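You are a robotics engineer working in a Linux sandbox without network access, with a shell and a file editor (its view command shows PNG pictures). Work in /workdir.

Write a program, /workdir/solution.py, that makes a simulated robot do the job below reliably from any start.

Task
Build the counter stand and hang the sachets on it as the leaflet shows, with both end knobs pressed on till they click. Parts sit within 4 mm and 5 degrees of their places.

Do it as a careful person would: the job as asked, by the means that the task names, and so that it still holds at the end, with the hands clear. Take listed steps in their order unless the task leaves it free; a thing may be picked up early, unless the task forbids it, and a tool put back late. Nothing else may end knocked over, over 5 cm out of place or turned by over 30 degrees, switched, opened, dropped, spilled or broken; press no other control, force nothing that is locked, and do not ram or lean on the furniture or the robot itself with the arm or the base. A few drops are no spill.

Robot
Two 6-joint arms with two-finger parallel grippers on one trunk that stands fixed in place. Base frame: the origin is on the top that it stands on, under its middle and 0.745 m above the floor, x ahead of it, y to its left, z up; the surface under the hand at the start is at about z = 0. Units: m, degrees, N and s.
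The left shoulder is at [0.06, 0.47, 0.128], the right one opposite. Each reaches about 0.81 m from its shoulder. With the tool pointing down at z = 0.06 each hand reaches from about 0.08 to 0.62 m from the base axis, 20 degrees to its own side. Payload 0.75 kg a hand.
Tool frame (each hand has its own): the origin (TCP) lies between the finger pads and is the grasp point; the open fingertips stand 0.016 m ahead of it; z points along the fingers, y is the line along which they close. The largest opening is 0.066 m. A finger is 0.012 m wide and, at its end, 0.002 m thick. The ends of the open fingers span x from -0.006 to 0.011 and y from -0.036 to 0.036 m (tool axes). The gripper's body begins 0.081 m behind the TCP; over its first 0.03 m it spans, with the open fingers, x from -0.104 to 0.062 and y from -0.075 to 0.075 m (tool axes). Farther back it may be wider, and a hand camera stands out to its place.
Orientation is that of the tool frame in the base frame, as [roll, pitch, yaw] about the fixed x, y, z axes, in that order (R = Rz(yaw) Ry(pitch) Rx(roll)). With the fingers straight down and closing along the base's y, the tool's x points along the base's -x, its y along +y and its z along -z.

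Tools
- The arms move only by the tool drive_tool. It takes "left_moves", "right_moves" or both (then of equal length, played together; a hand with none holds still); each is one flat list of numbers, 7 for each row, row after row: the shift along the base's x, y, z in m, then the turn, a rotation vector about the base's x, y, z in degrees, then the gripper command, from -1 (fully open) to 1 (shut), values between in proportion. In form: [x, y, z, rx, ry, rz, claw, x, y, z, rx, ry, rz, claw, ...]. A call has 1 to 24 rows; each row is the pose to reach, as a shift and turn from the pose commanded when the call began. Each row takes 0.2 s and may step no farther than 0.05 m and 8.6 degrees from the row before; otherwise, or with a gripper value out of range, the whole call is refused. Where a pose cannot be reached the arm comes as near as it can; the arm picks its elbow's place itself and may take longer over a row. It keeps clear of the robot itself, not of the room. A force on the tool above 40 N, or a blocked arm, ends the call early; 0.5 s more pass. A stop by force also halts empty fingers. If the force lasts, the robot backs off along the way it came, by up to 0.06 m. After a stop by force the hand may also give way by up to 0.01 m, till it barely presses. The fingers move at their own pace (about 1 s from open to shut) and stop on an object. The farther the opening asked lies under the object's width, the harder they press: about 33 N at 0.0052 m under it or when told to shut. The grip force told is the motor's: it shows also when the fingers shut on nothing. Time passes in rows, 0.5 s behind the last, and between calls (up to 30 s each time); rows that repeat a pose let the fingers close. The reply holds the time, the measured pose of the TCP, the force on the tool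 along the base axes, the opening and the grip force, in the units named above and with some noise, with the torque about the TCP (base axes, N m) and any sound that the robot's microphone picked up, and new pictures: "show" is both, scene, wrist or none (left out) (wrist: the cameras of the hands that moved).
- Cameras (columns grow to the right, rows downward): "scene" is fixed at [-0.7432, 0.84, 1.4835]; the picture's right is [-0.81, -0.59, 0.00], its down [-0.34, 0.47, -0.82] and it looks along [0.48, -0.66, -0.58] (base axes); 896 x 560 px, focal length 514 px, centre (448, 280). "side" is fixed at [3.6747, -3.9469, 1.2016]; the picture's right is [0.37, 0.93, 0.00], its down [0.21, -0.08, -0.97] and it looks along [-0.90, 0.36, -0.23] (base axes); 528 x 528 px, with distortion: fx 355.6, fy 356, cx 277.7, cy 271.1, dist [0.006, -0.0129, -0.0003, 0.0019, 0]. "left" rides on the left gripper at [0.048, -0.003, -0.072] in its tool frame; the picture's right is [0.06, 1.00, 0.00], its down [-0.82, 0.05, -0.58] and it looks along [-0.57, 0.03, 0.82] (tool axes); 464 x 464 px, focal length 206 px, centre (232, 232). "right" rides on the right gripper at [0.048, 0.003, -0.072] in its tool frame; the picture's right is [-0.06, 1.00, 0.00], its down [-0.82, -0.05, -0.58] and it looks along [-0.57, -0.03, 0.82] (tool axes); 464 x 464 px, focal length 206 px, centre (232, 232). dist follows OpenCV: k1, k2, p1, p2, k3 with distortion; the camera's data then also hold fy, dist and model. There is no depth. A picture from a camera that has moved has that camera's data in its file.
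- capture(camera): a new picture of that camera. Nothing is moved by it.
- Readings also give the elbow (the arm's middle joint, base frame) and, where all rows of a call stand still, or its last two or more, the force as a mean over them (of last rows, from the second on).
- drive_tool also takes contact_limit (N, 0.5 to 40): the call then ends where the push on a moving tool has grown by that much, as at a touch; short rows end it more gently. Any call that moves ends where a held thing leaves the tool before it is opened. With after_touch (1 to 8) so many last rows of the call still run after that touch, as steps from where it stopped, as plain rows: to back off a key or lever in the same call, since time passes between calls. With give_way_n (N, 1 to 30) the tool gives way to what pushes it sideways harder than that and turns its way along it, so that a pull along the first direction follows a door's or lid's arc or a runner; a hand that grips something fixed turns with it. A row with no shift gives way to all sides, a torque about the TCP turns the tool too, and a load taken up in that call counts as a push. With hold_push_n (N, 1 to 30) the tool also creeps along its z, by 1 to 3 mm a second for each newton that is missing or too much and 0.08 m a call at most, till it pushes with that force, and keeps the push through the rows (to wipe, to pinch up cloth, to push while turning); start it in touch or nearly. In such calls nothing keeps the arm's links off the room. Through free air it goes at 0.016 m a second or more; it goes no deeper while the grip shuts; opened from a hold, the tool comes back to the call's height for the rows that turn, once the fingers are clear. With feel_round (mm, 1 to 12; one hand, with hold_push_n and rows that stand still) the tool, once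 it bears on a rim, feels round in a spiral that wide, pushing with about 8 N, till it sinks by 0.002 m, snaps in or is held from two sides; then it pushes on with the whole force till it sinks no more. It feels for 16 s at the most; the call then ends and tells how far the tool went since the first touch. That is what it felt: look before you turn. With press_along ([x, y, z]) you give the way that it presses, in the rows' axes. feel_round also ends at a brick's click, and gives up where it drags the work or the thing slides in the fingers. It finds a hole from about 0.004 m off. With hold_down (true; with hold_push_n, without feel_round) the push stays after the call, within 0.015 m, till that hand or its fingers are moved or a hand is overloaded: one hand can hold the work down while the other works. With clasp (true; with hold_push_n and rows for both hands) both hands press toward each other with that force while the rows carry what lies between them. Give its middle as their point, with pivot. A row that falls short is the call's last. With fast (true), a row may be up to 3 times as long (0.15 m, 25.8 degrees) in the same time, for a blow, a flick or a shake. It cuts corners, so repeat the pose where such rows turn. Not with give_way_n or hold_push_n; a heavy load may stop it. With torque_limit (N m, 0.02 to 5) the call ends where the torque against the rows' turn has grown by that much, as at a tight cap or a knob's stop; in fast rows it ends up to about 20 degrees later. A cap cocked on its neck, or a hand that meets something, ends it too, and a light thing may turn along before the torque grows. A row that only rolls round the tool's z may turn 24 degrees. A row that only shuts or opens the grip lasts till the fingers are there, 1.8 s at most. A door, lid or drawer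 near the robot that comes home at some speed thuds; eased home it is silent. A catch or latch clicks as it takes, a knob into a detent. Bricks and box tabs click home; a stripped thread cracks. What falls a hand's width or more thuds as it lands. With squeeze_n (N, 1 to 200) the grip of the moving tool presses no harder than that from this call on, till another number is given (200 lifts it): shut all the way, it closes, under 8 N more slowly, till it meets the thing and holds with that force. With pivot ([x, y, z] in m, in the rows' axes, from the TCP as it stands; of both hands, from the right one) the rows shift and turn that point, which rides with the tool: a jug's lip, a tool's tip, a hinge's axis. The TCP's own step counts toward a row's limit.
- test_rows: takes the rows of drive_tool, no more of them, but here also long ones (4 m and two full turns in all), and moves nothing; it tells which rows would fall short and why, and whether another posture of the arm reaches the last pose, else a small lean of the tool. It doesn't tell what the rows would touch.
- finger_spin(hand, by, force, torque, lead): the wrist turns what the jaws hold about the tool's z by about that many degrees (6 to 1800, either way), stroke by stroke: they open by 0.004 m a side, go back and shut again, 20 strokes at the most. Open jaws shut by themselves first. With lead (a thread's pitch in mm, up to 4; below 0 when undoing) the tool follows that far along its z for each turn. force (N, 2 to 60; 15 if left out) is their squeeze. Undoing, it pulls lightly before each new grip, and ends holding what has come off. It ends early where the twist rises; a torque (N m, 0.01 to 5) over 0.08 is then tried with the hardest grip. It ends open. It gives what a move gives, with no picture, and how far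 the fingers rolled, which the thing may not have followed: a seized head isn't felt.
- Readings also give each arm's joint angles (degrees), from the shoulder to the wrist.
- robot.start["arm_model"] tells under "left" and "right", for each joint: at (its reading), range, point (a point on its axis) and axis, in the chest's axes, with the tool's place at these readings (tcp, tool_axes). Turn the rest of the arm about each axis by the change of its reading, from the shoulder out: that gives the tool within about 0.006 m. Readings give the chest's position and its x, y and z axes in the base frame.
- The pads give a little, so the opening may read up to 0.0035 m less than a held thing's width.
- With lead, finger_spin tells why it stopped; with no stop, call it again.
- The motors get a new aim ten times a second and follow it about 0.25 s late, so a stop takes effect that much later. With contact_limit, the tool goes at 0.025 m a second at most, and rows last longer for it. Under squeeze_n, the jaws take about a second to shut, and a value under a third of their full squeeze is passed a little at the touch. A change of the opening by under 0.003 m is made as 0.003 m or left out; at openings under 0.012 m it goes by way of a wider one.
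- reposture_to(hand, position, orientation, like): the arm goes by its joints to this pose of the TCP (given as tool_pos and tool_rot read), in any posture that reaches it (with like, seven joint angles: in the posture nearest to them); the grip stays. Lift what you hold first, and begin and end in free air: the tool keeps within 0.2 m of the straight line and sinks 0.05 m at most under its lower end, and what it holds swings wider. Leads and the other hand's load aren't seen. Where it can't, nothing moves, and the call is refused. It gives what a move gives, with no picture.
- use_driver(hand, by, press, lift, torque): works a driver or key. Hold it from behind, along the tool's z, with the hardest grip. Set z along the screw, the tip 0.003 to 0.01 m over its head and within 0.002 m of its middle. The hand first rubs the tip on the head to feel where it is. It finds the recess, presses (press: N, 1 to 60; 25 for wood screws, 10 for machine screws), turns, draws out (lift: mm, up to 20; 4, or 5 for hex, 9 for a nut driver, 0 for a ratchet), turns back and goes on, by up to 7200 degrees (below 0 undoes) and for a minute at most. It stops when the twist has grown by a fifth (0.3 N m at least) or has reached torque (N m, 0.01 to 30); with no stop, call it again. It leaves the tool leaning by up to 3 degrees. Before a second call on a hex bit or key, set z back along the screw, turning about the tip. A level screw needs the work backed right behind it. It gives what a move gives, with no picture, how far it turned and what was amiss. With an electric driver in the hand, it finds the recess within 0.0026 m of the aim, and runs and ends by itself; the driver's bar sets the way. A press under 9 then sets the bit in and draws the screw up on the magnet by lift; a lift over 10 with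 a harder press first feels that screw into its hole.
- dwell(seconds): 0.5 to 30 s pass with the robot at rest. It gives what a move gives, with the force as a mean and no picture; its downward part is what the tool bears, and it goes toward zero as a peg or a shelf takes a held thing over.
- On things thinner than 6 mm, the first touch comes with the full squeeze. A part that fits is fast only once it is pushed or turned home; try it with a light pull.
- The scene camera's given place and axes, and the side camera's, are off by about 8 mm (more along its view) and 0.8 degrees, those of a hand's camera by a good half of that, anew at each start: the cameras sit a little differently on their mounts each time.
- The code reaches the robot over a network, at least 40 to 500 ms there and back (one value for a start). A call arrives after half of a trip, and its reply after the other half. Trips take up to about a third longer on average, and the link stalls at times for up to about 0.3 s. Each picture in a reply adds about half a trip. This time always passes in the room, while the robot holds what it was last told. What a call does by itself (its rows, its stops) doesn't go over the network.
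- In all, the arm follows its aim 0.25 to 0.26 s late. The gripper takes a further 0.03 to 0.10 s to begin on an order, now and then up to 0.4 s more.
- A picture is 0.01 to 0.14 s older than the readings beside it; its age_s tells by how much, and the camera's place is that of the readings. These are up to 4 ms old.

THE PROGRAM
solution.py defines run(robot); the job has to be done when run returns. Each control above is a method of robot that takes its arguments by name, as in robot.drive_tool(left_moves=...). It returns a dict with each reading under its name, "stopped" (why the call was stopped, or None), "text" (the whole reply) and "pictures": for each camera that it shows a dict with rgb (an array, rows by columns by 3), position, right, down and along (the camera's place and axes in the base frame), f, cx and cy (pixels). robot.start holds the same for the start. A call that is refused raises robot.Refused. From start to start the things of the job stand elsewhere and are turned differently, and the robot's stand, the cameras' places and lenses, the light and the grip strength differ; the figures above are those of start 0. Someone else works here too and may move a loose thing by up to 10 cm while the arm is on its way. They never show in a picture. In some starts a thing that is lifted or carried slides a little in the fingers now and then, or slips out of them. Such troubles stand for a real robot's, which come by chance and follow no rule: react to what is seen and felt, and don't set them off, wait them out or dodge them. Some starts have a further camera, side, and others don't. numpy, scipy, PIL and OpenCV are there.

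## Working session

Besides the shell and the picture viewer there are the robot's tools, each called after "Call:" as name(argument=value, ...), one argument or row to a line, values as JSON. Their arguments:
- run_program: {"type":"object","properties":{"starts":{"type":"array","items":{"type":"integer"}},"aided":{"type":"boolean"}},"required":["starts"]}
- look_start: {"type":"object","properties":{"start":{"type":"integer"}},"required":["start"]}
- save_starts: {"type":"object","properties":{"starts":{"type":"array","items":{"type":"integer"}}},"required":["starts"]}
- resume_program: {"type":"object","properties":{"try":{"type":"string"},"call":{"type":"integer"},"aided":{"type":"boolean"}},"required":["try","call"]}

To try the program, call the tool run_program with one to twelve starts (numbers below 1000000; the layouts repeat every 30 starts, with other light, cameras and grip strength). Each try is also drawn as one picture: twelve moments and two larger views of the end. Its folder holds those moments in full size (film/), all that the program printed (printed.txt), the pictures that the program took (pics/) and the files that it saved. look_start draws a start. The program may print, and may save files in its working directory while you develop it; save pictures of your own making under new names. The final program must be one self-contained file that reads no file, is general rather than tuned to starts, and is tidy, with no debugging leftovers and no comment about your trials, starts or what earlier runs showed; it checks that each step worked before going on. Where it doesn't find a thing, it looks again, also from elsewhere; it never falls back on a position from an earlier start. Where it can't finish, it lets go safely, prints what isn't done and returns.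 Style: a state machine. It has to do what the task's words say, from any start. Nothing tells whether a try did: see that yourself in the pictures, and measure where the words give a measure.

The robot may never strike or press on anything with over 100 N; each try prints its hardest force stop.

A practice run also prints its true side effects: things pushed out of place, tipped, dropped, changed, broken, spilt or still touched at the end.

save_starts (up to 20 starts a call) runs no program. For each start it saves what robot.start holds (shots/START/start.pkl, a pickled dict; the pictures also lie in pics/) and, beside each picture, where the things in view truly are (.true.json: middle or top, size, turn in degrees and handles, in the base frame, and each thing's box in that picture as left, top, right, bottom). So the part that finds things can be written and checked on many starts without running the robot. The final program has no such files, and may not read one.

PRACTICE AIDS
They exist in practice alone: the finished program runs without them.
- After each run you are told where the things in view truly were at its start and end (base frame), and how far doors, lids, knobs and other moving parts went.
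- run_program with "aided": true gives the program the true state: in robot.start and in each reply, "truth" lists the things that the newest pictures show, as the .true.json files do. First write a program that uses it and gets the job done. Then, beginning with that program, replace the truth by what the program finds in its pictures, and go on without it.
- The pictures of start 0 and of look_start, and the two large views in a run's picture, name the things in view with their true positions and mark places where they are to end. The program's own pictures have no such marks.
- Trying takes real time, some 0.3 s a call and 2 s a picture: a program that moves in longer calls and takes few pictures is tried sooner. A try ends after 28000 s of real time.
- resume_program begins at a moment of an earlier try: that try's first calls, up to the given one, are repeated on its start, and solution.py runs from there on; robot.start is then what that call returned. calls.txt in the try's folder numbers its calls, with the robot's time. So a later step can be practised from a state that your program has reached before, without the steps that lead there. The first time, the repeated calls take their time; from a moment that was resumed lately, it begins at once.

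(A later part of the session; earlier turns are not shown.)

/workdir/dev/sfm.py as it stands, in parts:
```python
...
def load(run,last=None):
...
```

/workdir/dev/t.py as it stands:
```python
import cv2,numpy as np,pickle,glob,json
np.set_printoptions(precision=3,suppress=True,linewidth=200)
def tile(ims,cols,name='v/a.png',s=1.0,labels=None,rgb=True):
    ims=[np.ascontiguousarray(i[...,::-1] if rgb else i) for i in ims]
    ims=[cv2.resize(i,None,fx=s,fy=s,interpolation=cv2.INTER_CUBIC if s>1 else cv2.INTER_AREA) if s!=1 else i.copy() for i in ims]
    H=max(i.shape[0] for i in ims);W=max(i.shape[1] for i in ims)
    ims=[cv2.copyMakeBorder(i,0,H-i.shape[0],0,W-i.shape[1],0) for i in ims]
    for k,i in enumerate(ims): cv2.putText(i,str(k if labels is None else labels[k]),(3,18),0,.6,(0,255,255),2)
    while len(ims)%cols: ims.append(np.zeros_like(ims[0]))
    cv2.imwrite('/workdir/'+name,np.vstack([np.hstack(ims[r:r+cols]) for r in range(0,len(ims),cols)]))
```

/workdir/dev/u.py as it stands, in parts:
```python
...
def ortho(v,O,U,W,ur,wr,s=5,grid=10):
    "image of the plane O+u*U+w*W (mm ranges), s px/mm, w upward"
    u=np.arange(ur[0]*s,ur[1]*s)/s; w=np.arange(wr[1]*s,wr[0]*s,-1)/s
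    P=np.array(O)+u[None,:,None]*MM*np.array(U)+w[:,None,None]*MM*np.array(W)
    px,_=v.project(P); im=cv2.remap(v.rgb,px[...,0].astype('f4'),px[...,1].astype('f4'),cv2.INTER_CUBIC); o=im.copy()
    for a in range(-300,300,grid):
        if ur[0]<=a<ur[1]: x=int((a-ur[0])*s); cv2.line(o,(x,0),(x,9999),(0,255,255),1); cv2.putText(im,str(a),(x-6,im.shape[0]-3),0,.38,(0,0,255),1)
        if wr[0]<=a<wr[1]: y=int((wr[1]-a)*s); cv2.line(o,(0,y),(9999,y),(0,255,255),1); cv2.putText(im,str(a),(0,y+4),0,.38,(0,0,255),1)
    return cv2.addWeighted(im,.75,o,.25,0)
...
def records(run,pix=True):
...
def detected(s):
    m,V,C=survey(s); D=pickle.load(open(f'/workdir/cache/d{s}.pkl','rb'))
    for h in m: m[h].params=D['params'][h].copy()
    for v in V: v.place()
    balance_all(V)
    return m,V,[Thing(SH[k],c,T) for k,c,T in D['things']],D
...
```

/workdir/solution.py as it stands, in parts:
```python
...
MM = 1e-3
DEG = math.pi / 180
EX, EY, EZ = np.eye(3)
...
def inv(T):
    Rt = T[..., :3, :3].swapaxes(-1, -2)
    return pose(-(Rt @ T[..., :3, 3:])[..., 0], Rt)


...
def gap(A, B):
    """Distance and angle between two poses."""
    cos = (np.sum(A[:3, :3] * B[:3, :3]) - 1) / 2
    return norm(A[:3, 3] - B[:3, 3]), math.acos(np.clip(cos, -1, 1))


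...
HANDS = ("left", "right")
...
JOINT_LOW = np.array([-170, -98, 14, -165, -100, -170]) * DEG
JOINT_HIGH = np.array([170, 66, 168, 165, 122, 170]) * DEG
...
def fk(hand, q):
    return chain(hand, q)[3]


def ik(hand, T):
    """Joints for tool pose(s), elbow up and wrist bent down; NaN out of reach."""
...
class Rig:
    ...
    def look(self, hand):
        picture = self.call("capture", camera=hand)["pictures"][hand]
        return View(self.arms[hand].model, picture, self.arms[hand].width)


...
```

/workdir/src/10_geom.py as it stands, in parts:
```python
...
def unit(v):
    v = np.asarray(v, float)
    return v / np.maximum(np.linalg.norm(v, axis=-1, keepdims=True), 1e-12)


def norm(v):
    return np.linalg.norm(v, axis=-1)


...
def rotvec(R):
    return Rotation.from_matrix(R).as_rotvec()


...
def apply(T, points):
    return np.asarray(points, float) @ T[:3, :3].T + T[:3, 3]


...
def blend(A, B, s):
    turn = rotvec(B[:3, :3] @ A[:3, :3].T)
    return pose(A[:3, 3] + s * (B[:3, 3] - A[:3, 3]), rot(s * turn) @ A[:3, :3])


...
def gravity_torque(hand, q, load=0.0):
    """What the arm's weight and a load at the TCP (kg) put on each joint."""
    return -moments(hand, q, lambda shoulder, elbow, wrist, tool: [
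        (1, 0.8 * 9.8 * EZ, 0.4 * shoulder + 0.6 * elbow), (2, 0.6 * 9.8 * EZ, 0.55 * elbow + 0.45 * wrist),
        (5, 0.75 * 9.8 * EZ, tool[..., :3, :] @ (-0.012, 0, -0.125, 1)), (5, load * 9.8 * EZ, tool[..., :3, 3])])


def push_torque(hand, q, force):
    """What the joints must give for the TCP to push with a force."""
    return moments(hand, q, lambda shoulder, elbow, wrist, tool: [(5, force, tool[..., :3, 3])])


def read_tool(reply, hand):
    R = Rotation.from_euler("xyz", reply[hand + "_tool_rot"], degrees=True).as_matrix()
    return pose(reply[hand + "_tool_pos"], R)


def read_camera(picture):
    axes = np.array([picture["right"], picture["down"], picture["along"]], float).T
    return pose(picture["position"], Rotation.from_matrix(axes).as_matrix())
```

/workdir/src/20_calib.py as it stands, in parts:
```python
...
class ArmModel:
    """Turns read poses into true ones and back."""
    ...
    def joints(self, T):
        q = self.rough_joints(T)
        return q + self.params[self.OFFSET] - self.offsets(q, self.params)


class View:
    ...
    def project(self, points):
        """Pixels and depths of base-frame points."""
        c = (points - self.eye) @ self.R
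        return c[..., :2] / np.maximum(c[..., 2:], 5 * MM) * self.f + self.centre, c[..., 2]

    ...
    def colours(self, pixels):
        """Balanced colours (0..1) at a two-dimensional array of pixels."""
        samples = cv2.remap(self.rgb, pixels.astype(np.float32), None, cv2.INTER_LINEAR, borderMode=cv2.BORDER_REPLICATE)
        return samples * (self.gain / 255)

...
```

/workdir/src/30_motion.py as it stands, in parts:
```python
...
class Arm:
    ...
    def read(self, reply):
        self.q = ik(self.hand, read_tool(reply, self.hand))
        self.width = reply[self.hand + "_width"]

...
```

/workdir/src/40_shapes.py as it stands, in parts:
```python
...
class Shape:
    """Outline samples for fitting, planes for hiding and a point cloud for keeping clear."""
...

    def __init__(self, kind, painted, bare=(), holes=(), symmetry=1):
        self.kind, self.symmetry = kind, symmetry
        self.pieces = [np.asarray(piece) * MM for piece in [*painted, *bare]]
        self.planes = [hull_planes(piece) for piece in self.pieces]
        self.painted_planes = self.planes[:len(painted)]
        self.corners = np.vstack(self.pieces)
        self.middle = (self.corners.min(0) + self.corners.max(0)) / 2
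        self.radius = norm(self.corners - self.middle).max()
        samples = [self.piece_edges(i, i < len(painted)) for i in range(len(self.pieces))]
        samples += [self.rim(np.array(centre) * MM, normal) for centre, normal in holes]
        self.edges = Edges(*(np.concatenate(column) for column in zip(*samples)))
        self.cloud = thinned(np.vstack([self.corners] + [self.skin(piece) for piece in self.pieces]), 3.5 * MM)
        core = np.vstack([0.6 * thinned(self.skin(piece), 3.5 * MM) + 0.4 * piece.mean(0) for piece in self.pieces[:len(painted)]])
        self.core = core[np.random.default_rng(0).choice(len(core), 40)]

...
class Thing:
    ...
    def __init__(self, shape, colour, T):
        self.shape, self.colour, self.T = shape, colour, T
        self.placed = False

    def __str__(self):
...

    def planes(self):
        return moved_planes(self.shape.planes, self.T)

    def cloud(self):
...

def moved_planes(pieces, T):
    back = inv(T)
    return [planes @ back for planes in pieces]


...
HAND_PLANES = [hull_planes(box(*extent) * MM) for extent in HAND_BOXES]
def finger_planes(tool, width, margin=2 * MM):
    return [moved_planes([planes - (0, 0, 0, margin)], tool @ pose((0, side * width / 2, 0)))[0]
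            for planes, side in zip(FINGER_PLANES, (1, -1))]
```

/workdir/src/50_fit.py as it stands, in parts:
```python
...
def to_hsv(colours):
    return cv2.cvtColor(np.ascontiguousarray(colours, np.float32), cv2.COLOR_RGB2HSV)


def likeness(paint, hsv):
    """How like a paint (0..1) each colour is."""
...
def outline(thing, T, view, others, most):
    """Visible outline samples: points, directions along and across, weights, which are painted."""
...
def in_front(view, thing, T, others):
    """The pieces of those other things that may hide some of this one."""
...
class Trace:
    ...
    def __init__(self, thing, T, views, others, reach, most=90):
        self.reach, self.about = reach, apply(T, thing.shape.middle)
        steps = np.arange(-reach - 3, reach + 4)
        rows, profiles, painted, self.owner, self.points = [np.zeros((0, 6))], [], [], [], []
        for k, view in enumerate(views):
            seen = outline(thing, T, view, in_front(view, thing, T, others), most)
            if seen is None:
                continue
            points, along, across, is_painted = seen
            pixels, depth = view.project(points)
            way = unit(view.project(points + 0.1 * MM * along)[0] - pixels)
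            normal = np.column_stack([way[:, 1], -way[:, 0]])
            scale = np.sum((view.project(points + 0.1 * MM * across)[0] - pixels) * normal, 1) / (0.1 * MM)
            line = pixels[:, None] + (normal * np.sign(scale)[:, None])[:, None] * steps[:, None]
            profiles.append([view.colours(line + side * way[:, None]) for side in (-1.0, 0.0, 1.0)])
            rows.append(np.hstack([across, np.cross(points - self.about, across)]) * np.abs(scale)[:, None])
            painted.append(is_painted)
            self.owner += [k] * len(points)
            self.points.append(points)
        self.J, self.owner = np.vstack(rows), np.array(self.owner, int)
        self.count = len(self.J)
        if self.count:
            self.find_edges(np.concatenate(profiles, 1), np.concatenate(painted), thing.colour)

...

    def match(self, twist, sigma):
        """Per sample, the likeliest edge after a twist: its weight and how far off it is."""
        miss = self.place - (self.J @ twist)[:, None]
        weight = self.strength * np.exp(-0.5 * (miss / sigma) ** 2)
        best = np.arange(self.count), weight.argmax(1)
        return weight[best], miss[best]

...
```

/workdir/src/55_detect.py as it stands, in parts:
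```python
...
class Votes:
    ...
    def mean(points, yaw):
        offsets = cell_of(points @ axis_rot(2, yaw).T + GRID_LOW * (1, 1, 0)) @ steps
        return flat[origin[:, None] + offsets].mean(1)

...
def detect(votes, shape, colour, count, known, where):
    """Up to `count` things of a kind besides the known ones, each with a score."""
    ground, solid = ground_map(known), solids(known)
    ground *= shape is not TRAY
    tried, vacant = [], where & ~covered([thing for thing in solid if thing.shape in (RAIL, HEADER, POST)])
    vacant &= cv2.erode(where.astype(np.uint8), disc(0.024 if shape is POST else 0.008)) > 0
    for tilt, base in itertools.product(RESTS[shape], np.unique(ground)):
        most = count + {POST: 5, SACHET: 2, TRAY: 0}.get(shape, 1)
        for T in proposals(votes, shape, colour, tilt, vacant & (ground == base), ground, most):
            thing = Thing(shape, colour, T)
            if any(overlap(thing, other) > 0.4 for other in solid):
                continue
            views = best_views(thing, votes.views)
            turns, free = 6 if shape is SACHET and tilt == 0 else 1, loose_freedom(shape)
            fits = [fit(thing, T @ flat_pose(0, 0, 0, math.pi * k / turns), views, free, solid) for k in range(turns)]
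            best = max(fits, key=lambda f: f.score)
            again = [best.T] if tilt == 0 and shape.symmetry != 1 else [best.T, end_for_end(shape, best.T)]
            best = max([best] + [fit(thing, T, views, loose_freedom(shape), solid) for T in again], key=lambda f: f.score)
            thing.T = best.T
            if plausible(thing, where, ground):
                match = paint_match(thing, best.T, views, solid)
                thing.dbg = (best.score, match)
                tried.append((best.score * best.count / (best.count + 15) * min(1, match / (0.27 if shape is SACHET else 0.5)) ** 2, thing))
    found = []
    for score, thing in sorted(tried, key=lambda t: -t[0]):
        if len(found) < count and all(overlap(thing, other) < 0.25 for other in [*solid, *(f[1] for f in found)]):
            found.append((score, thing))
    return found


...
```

View /workdir/v/a.png

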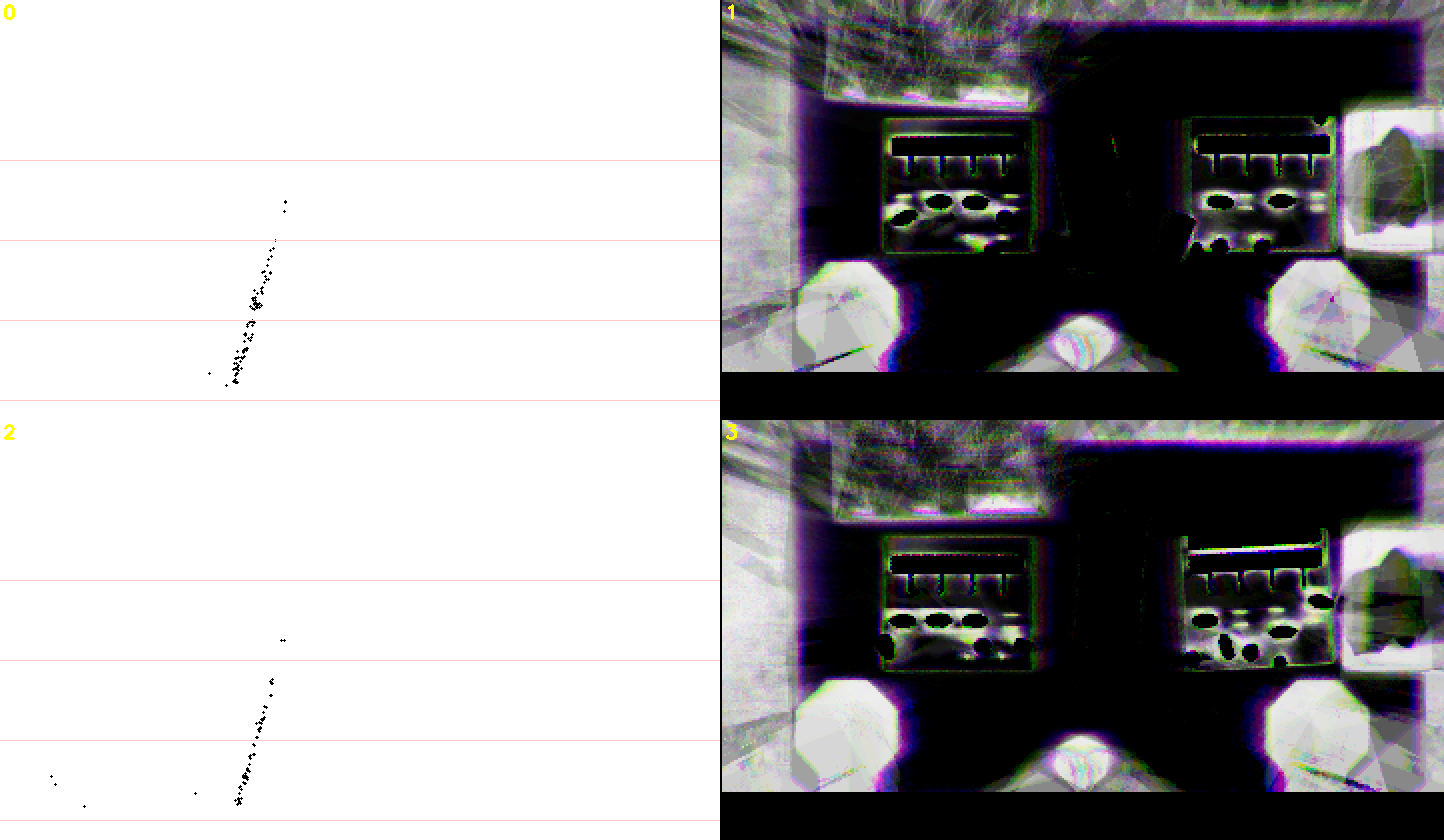

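```bash
cd /workdir; cat > /tmp/a.py <<'E'
exec(open('dev/u.py').read())
ims=[]
for s in (3,9):
    S=pickle.load(open(f'shots/{s}/start.pkl','rb')); p=S['pictures']['scene']; im=cv2.resize(np.array(p['rgb']),None,fx=3,fy=3,interpolation=cv2.INTER_CUBIC)
    T=read_camera(p)
    def pr(X): c=apply(inv(T),X); return tuple(np.int32((c[:2]/c[2]*p['f']+(p['cx'],p['cy']))*3))
    for z in np.arange(0,.6,.1): cv2.circle(im,pr((0,0,z)),2,(255,0,0),-1)
    c=pr((.2,-.15,.15)); ims.append(im[max(0,c[1]-260):c[1]+260,c[0]-330:c[0]+330])
m,V,th,D=detected(9)
for v in [v for v in V if v.hand=='right'][3:7]: ims.append(ortho(v,(0,-.535,0),EX,EZ,(150,480),(-20,160),2,20))
tile(ims,2)
E
python /tmp/a.py
```

```text
(no output)
```

View /workdir/v/a.png

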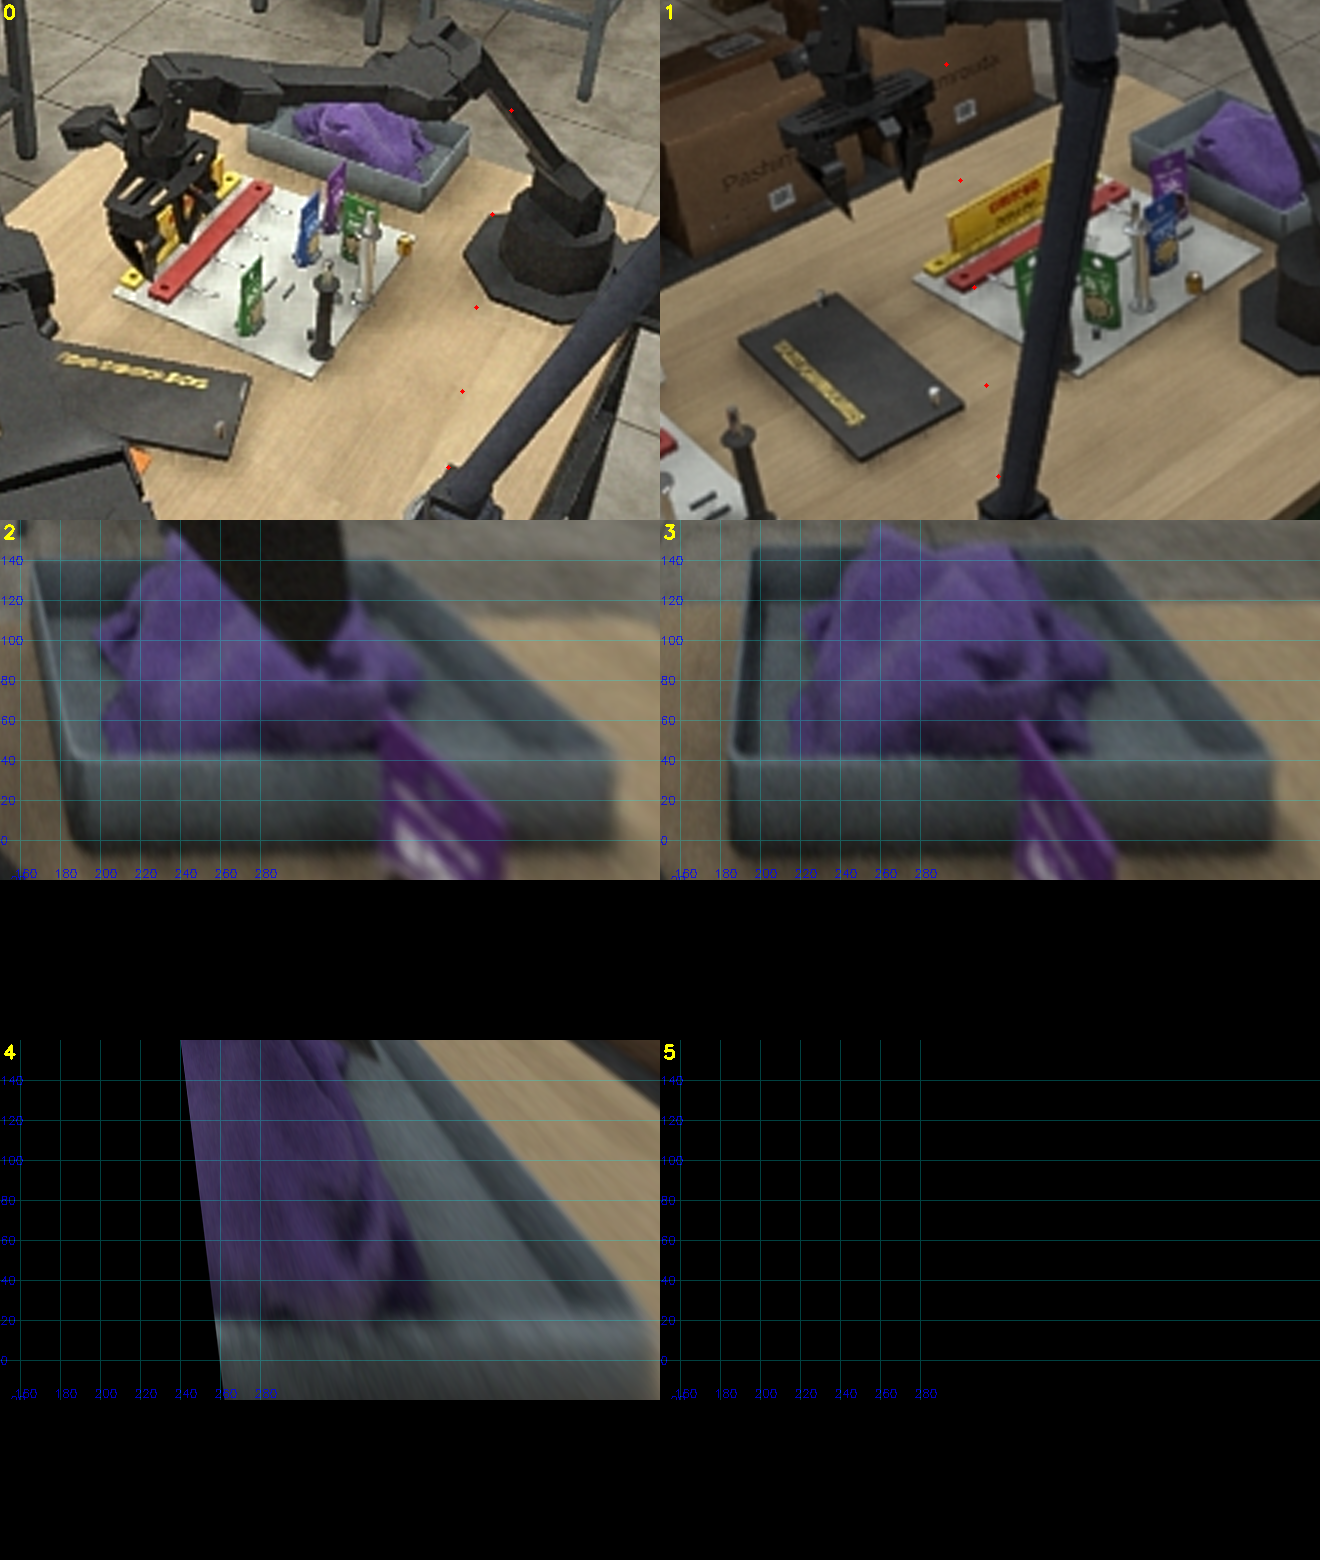

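```bash
cd /workdir; cat > /tmp/a.py <<'E'
exec(open('dev/u.py').read())
ims=[]
class W: pass
for s in (0,3,9,4,11,20):
    S=pickle.load(open(f'shots/{s}/start.pkl','rb')); p=S['pictures']['scene']; T=read_camera(p); v=W(); v.rgb=np.array(p['rgb'])
    def pr(X): c=(X-T[:3,3])@T[:3,:3]; return c[...,:2]/c[...,2:]*p['f']+(p['cx'],p['cy']),0
    v.project=pr; print(s,T[:3,3])
    ims.append(ortho(v,(0,0,0),EX,EZ,(-300,300),(-50,1100),.35,100))
tile(ims,6)
E
sed -i 's/u=np.arange(ur\[0\]\*s/u=np.arange(ur[0]*s/; s/for a in range(-300,300,grid)/for a in range(-300,1200,grid)/' dev/u.py; python /tmp/a.py
```

```text
0 [-0.743  0.84   1.484]
3 [-0.21   0.799  1.042]
9 [-0.87   0.557  1.041]
4 [2.227 0.868 1.403]
11 [-0.082 -0.02   0.652]
20 [-0.842  0.627  0.625]
```

View /workdir/v/a.png

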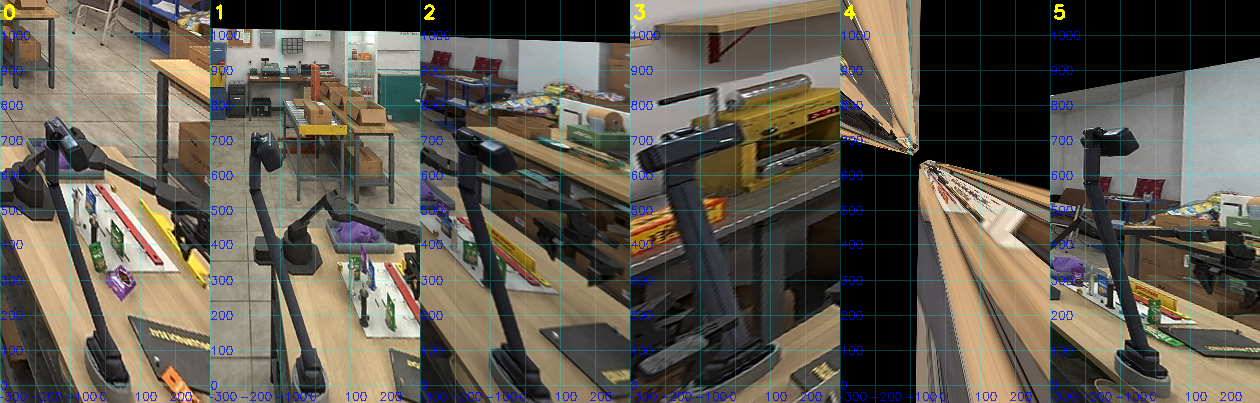

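```bash
cd /workdir; cat > src/30_motion.py <<'E'
# ----------------------------------------------------------------------------
# Motion.  Paths are rows of read joints.  The joints sag and stick, so the
# commands lead the path by what gravity and friction will take away.
# ----------------------------------------------------------------------------
class Trouble(Exception):
    """A step did not come off; the state machine looks again and goes on from what it sees."""


ROW_SHIFT, ROW_TURN, ROWS_PER_CALL = 0.05, 8.6 * DEG, 24
WIDEST = 0.066
FAST, STEADY, SLOW, CREEP = 0.04, 0.02, 0.008, 0.003      # metres a row


def divided(path, step=1.5 * DEG):
    """The same joint path with points no farther apart than `step`."""
    path = np.asarray(path, float)
    parts = [np.linspace(a, b, int(np.abs(b - a).max() / step) + 2)[1:] for a, b in zip(path, path[1:])]
    return np.vstack([path[:1]] + parts)


def strides(hand, path):
    """The tool's shift and turn from each point of a joint path to the next."""
    T = fk(hand, np.asarray(path))
    cos = (np.sum(T[1:, :3, :3] * T[:-1, :3, :3], (1, 2)) - 1) / 2
    return norm(np.diff(T[:, :3, 3], axis=0)), np.arccos(np.clip(cos, -1, 1))


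def paced(paths, speed):
    """Joint paths cut into equally many rows that start and end gently."""
    paths = {hand: divided(path) for hand, path in paths.items()}
    effort = {}
    for hand, path in paths.items():
        shift, turn = strides(hand, path)
        turn = np.maximum(turn, 0.7 * np.abs(np.diff(path, axis=0)).max(1))
        effort[hand] = np.r_[0, np.cumsum(np.maximum(shift / speed, turn / min(7 * DEG, 6 * speed)) + 1e-9)]
    rows = np.arange(math.ceil(max(e[-1] for e in effort.values()) + (1.2 if speed > SLOW else 0))) + 0.5
    share = np.cumsum(np.minimum(np.minimum(rows, rows[::-1]) + 0.3, 1.8 if speed > SLOW else 0.5))
    return {hand: np.column_stack([np.interp(share / share[-1] * effort[hand][-1], effort[hand], joint)
                                   for joint in path.T]) for hand, path in paths.items()}


class Arm:
    """One arm: its model, its latest readings, what it was last told and what it holds."""
    SAG = np.array([0.18, 0.18, 0.155, 0.9, 0.7, 3.0]) * DEG       # per N m
    FRICTION = np.array([0.19, 0.23, 0.14, 0.24, 0.22, 0.24]) * DEG
    FRICTION_PER_LOAD = np.array([0, 0.084, 0.097, 0, 0, 0]) * DEG

    def __init__(self, hand, start):
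        self.hand = hand
        self.model = ArmModel(hand, inv(read_tool(start, hand)) @ read_camera(start["pictures"][hand]))
        self.read(start)
        self.opening = self.width
        self.held, self.grip = None, None       # the thing in the fingers and its pose in the tool frame
        self.bias = np.eye(4)                   # takes poses on the stand to this arm's own reckoning
        self.trim = np.zeros((3, 6))            # learnt leads for joints that go back, rest and go forth
        self.way = np.zeros(6, int)
        self.command, self.adrift = self.lead(self.q, self.way), True

    def read(self, reply):
        self.q = ik(self.hand, read_tool(reply, self.hand))
        self.width = reply[self.hand + "_width"]

    @property
    def tool(self):
        return self.model.tool(self.q)

    def lead(self, q, way):
        """The command under which joints that move the given ways (-1, 0, 1) come to rest at q."""
        torque = gravity_torque(self.hand, q, self.held.shape.mass if self.held else 0.0)
        friction = self.FRICTION + self.FRICTION_PER_LOAD * np.abs(torque)
        return q - self.SAG * torque + way * friction + self.trim[way + 1, np.arange(6)]

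    def commands(self, rows):
        """Commands for the rows of a path, and for coming to rest at its end."""
        reached, commands, self.way = self.q, [], np.zeros(6, int)
        for q in rows:
            moves = np.abs(q - reached) > 0.04 * DEG
            self.way, reached = np.where(moves, np.sign(q - reached), self.way).astype(int), np.where(moves, q, reached)
            commands.append(self.lead(q, self.way))
        return np.array(commands + commands[-1:] * 2 + [self.lead(rows[-1], 0 * self.way)])

    def learn(self, goal):
        """Trims the leads by what a move through free air has missed its goal."""
        miss = goal - self.q
        self.adrift |= np.abs(miss).max() > 1.2 * DEG
        for side in (-1, 1):
            self.trim[side + 1] += np.clip(miss, -0.4 * DEG, 0.4 * DEG) * np.abs(self.way) * (0.45 + 0.25 * side * self.way)
        self.trim = np.clip(self.trim, -0.6 * DEG, 0.6 * DEG)
        self.trim[1] = (self.trim[0] + self.trim[2]) / 2

    def line(self, *poses):
        """Joint path along straight lines through true tool poses."""
        steps = [poses[0]]
        for a, b in zip(poses, poses[1:]):
            distance, turn = gap(a, b)
            steps += [blend(a, b, s) for s in np.linspace(0, 1, int(max(distance / 0.01, turn / (3 * DEG))) + 2)[1:]]
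        path = self.model.joints(np.array(steps))
        if not np.all((path > JOINT_LOW - 3 * DEG) & (path < JOINT_HIGH + 3 * DEG)):
            raise Trouble("a move of the %s hand is out of reach" % self.hand)
        return path


class Rig:
    """The robot's controls, with both arms' state kept up to date."""

    def __init__(self, robot):
        self.robot = robot
        self.arms = {hand: Arm(hand, robot.start) for hand in HANDS}

    def call(self, name, **arguments):
        try:
            reply = getattr(self.robot, name)(**arguments)
        except self.robot.Refused as refusal:
            raise Trouble("%s was refused: %s" % (name, refusal))
        for hand, arm in self.arms.items():
            if hand + "_tool_pos" in reply:
                arm.read(reply)
        return reply

    def play(self, commands, show="none", **options):
        """Sends equally long joint commands as rows, in as many calls as they need."""
        commands = {hand: np.vstack([self.arms[hand].command, c]) for hand, c in commands.items()}
        pieces = np.max([np.maximum(shift / ROW_SHIFT, turn / ROW_TURN) for shift, turn in
                         (strides(hand, c) for hand, c in commands.items())], 0) // 0.97 + 1
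        at = np.concatenate([i + np.arange(1, n + 1) / n for i, n in enumerate(pieces)])
        calls = np.array_split(at, math.ceil(len(at) / ROWS_PER_CALL))
        for part in calls:
            moves = {}
            for hand, c in commands.items():
                arm = self.arms[hand]
                rows = np.column_stack([np.interp(part, np.arange(len(c)), joint) for joint in c.T])
                begin, poses = fk(hand, arm.command), fk(hand, rows)
                turns = rotvec(poses[:, :3, :3] @ begin[:3, :3].T) / DEG
                claw = np.full(len(rows), np.clip(1 - 2 * arm.opening / WIDEST, -1, 1))
                moves[hand + "_moves"] = np.column_stack([poses[:, :3, 3] - begin[:3, 3], turns, claw]).ravel().tolist()
                arm.command = rows[-1]
            reply = self.call("drive_tool", **moves, **options, show=show if part is calls[-1] else "none")
            if reply["stopped"]:
                for hand in commands:
                    arm = self.arms[hand]
                    arm.command, arm.adrift = arm.lead(arm.q, 0 * arm.way), True
                raise Trouble("the move was stopped: %s" % reply["stopped"])
        return reply

    def follow(self, rows, free=True, **options):
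        """Runs paced rows; `free` says that nothing is meant to be touched on the way."""
        reply = self.play({hand: self.arms[hand].commands(r) for hand, r in rows.items()}, **options)
        if free:
            for hand, r in rows.items():
                self.arms[hand].learn(r[-1])
        return reply

    def move(self, hand, *poses, speed=SLOW, free=True):
        """Moves in straight lines through true tool poses."""
        arm = self.arms[hand]
        return self.follow(paced({hand: arm.line(arm.tool, *poses)}, speed), free)

    def settle(self, hand, goal, point, tolerance):
        """Nudges the hand until a point that rides with it (tool frame) is where the goal has it."""
        for _ in range(3):
            if norm(apply(self.arms[hand].tool, point) - apply(goal, point)).max() > tolerance:
                self.move(hand, goal)

    def set_fingers(self, openings, squeeze=200):
        """Opens or shuts the fingers with the arms at rest."""
        for hand, opening in openings.items():
            self.arms[hand].opening = opening
        return self.play({hand: [self.arms[hand].command] * 3 for hand in openings}, squeeze_n=squeeze)

    def push(self, hand, rest, force):
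        """Presses with a force (N, base axes) from the joints `rest`, then lets off."""
        arm = self.arms[hand]
        torque = push_torque(hand, rest, force)
        way = np.where(np.abs(torque) > 0.3, np.sign(torque), 0).astype(int)
        rows = [arm.lead(rest, way) + share * arm.SAG * torque for share in (0.3, 0.6, 0.8, 1, 1, 1, 1)]
        return self.play({hand: rows + [arm.lead(rest, 0 * way)]})

    def synchronise(self, hand):
        """Commands the present pose outright, so that what the arm was last told is known."""
        arm = self.arms[hand]
        arm.trim[:] = 0
        command = arm.lead(arm.q, 0 * arm.way)
        T = fk(hand, command)
        self.call("reposture_to", hand=hand, position=T[:3, 3].tolist(),
                  orientation=Rotation.from_matrix(T[:3, :3]).as_euler("xyz", degrees=True).tolist())
        arm.command, arm.adrift = command, False
E
python - <<'E'
import re
s=open('/workdir/src/40_shapes.py').read()
s=s.replace('''def __init__(self, kind, painted, bare=(), holes=(), symmetry=1):
        self.kind, self.symmetry = kind, symmetry''','''def __init__(self, kind, mass, painted, bare=(), holes=(), symmetry=1):
        self.kind, self.mass, self.symmetry = kind, mass, symmetry''')
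for k,m in (("foot",0.0),("post",0.05),("rail",0.08),("header",0.06),("sachet",0.03),("tray",0.0),("knob",0.02)):
    s=s.replace('Shape("%s", '%k,'Shape("%s", %s, '%(k,m))
s=s.replace('''        self.placed = False
''','''        self.lost = False
''')
s=s.replace('''    def planes(self):
        return moved_planes(self.shape.planes, self.T)
''','''    def parts(self, T):
        return [(self, T)]

    def planes(self):
        return moved_planes(self.shape.planes, self.T)
''')
s=s.replace('''def moved_planes(''','''class Group:
    """Things that are fitted as one; its pose moves them all from where they are."""
    Extent = namedtuple("Extent", "middle radius")

    def __init__(self, things, middle):
        self.things, self.shape = things, self.Extent(middle, 0.15)

    def parts(self, T):
        return [(thing, T @ thing.T) for thing in self.things]


def moved_planes(''',1)
s+='''

def hand_planes(tool, width):
    return finger_planes(tool, width, 4 * MM) + moved_planes([p - (0, 0, 0, 4 * MM) for p in HAND_PLANES], tool)
'''
open('/workdir/src/40_shapes.py','w').write(s)

s=open('/workdir/src/50_fit.py').read()
a=s.index("        rows, profiles, painted, self.owner"); b=s.index("    def match(")
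s=s[:a]+'''        rows, self.owner, edges = [np.zeros((0, 6))], [], []
        for (part, there), (k, view) in itertools.product(thing.parts(T), enumerate(views)):
            seen = outline(part, there, view, in_front(view, part, there, others), most)
            if seen is None:
                continue
            points, along, across, painted = seen
            pixels, depth = view.project(points)
            way = unit(view.project(points + 0.1 * MM * along)[0] - pixels)
            normal = np.column_stack([way[:, 1], -way[:, 0]])
            scale = np.sum((view.project(points + 0.1 * MM * across)[0] - pixels) * normal, 1) / (0.1 * MM)
            line = pixels[:, None] + (normal * np.sign(scale)[:, None])[:, None] * steps[:, None]
            strips = np.array([view.colours(line + side * way[:, None]) for side in (-1.0, 0.0, 1.0)])
            edges.append(self.find_edges(strips, painted, part.colour))
            rows.append(np.hstack([across, np.cross(points - self.about, across)]) * np.abs(scale)[:, None])
            self.owner += [k] * len(points)
        self.J, self.owner = np.vstack(rows), np.array(self.owner, int)
        self.count = len(self.J)
        if self.count:
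            self.place, self.strength = np.concatenate(edges, 1)

    def find_edges(self, strips, painted, paint):
        """Along each strip, where the edges are and how like the thing's outline they look."""
        profiles = strips.mean(0)
        change, aside = norm(profiles[:, 2:] - profiles[:, :-2]), (strips[2] - strips[0])
        aside = norm(aside[:, 2:-4] + aside[:, 3:-3] + aside[:, 4:-2]) / 3
        square = 1 / (1 + (aside / (0.55 * change[:, 2:-2] + 0.01)) ** 4)
        slope = change / (0.25 + profiles[:, 1:-1].mean(2))
        before, here, after = slope[:, 1:-3], slope[:, 2:-2], slope[:, 3:-1]
        peak = (here > before) & (here >= after)
        between = 0.5 * (after - before) / np.maximum(2 * here - before - after, 1e-6) * peak
        hsv = to_hsv(profiles)
        like = np.where(painted[:, None], likeness(paint, hsv), likeness("chrome", hsv))
        inner = np.maximum.reduce([like[:, :-6], like[:, 1:-5], like[:, 2:-4]])
        outer = np.minimum(like[:, 5:-1], like[:, 6:])
        floor = np.where(painted & (paint != "chrome"), 0.08, 0.35)[:, None]
        return (np.arange(-self.reach, self.reach + 1) + between,
                peak * square * (1 - np.exp(-(here / 0.13) ** 2)) * (floor + (1 - floor) * inner * (1 - 0.85 * outer)))

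'''+s[b:]
open('/workdir/src/50_fit.py','w').write(s)
s=open('/workdir/src/55_detect.py').read()
s=s.replace("thing.dbg = (best.score, match)","thing.dbg = (best.score, match)  #dev")
open('/workdir/src/55_detect.py','w').write(s)
E
cat > /tmp/a.py <<'E'
exec(open('dev/u.py').read())
L=records('011_start29' if os.path.exists('runs/011_start29') else sorted(os.listdir('runs'))[-1],False)
for n,k,r in L[:9]:
    if n!='note': print(n,[x for x in r if 'right' not in x])
print([r for n,k,r in L if n=='drive_tool'][2]['text'])
print([r for n,k,r in L if n=='reposture_to'][0]['text'][:300])
E
python /tmp/a.py | cut -c1-900; ls runs | head -20 | tr '\n' ' '
```

```text
start ['stopped', 'text', 'time', 'left_tool_pos', 'left_tool_rot', 'left_contact_force', 'left_moment', 'left_width', 'left_grasp_force', 'left_joint angles', 'left_elbow', 'chest position', 'chest axes', 'pictures', 'arm_model']
drive_tool ['stopped', 'text', 'time', 'left_tool_pos', 'left_tool_rot', 'left_contact_force', 'left_moment', 'left_width', 'left_grasp_force', 'left_joint angles', 'left_elbow', "left joints allow a turn about the tool's z of", 'chest position', 'chest axes', 'pictures']
reposture_to ['stopped', 'text', 'time', 'left_tool_pos', 'left_tool_rot', 'left_contact_force', 'left_moment', 'left_width', 'left_grasp_force', 'left_joint angles', 'left_elbow', 'chest position', 'chest axes', 'pictures']
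reposture_to ['stopped', 'text', 'time', 'left_tool_pos', 'left_tool_rot', 'left_contact_force', 'left_moment', 'left_width', 'left_grasp_force', 'left_joint angles', 'left_elbow', 'chest position', 'chest axes', 'pictures']
drive_tool ['stopped', 'text', 'time', 'left_tool_pos', 'left_tool_rot', 'left_contact_force', 'left_moment', 'left_width', 'left_grasp_force', 'left_joint angles', 'left_elbow', "left joints allow a turn about the tool's z of", 'chest position', 'chest axes', 'pictures']
drive_tool ['stopped', 'text', 'time', 'left_tool_pos', 'left_tool_rot', 'left_contact_force', 'left_moment', 'left_width', 'left_grasp_force', 'left_joint angles', 'left_elbow', "left joints allow a turn about the tool's z of", 'chest position', 'chest axes', 'pictures']
drive_tool ['stopped', 'text', 'time', 'left_tool_pos', 'left_tool_rot', 'left_contact_force', 'left_moment', 'left_width', 'left_grasp_force', 'left_joint angles', 'left_elbow', "left joints allow a turn about the tool's z of", 'chest position', 'chest axes', 'pictures']
time: 12.0
left_tool_pos: [0.3701, 0.1901, 0.289]
left_tool_rot: [180.0, 5.1, -99.9]
left_contact_force: [0.7, -0.3, -0.1]
left_moment: [0.09, 0.02, 0.01]
left_width: 0.066
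left_grasp_force: 0.0
left_joint angles: [44.1, 16.2, 0.0, 56.7, -4.5, 110.0, 122.7]
left_elbow: [0.1609, 0.3721, 0.4002]
right_tool_pos: [0.3715, -0.1903, 0.2905]
right_tool_rot: [-180.0, 5.1, 99.7]
right_contact_force: [3.1, 1.4, 1.8]
right_moment: [-0.03, 0.06, 0.03]
right_width: 0.066
right_grasp_force: 0.0
right_joint angles: [43.9, 16.5, 0.0, 55.8, -4.5, 110.5, 122.7]
right_elbow: [0.1629, -0.371, 0.399]
left joints allow a turn about the tool's z of: [290.0, -50.0]
right joints allow a turn about the tool's z of: [50.0, -290.0]
chest position: [0.0001, -0.0, 0.1282]
chest axes: [[1.0, 0.0, 0.0], [0.0, 1.0, 0.0], [0.0, 0.0, 1.0]]
time: 4.8
left_tool_pos: [0.2799, 0.2194, 0.2897]
left_tool_rot: [-179.9, -0.2, -179.8]
left_contact_force: [0.7, 0.4, 0.0]
left_moment: [0.03, 0.05, -0.01]
left_width: 0.066
left_grasp_force: 0.0
left_joint angles: [48.6, -3.9, 0.0, 82.8, 0.2, 101.2, 48.8]
left_elbow: [0.0859, 0.441, 0.4311]
right_
002_start1 004_start17 005_start17 005_start21 006_start1 006_start17 007_start17 008_start10 008_start11 008_start2 008_start5 008_start6 008_start8 008_start9 009_start3 010_start0 010_start1 010_start12 010_start13 010_start14 
```

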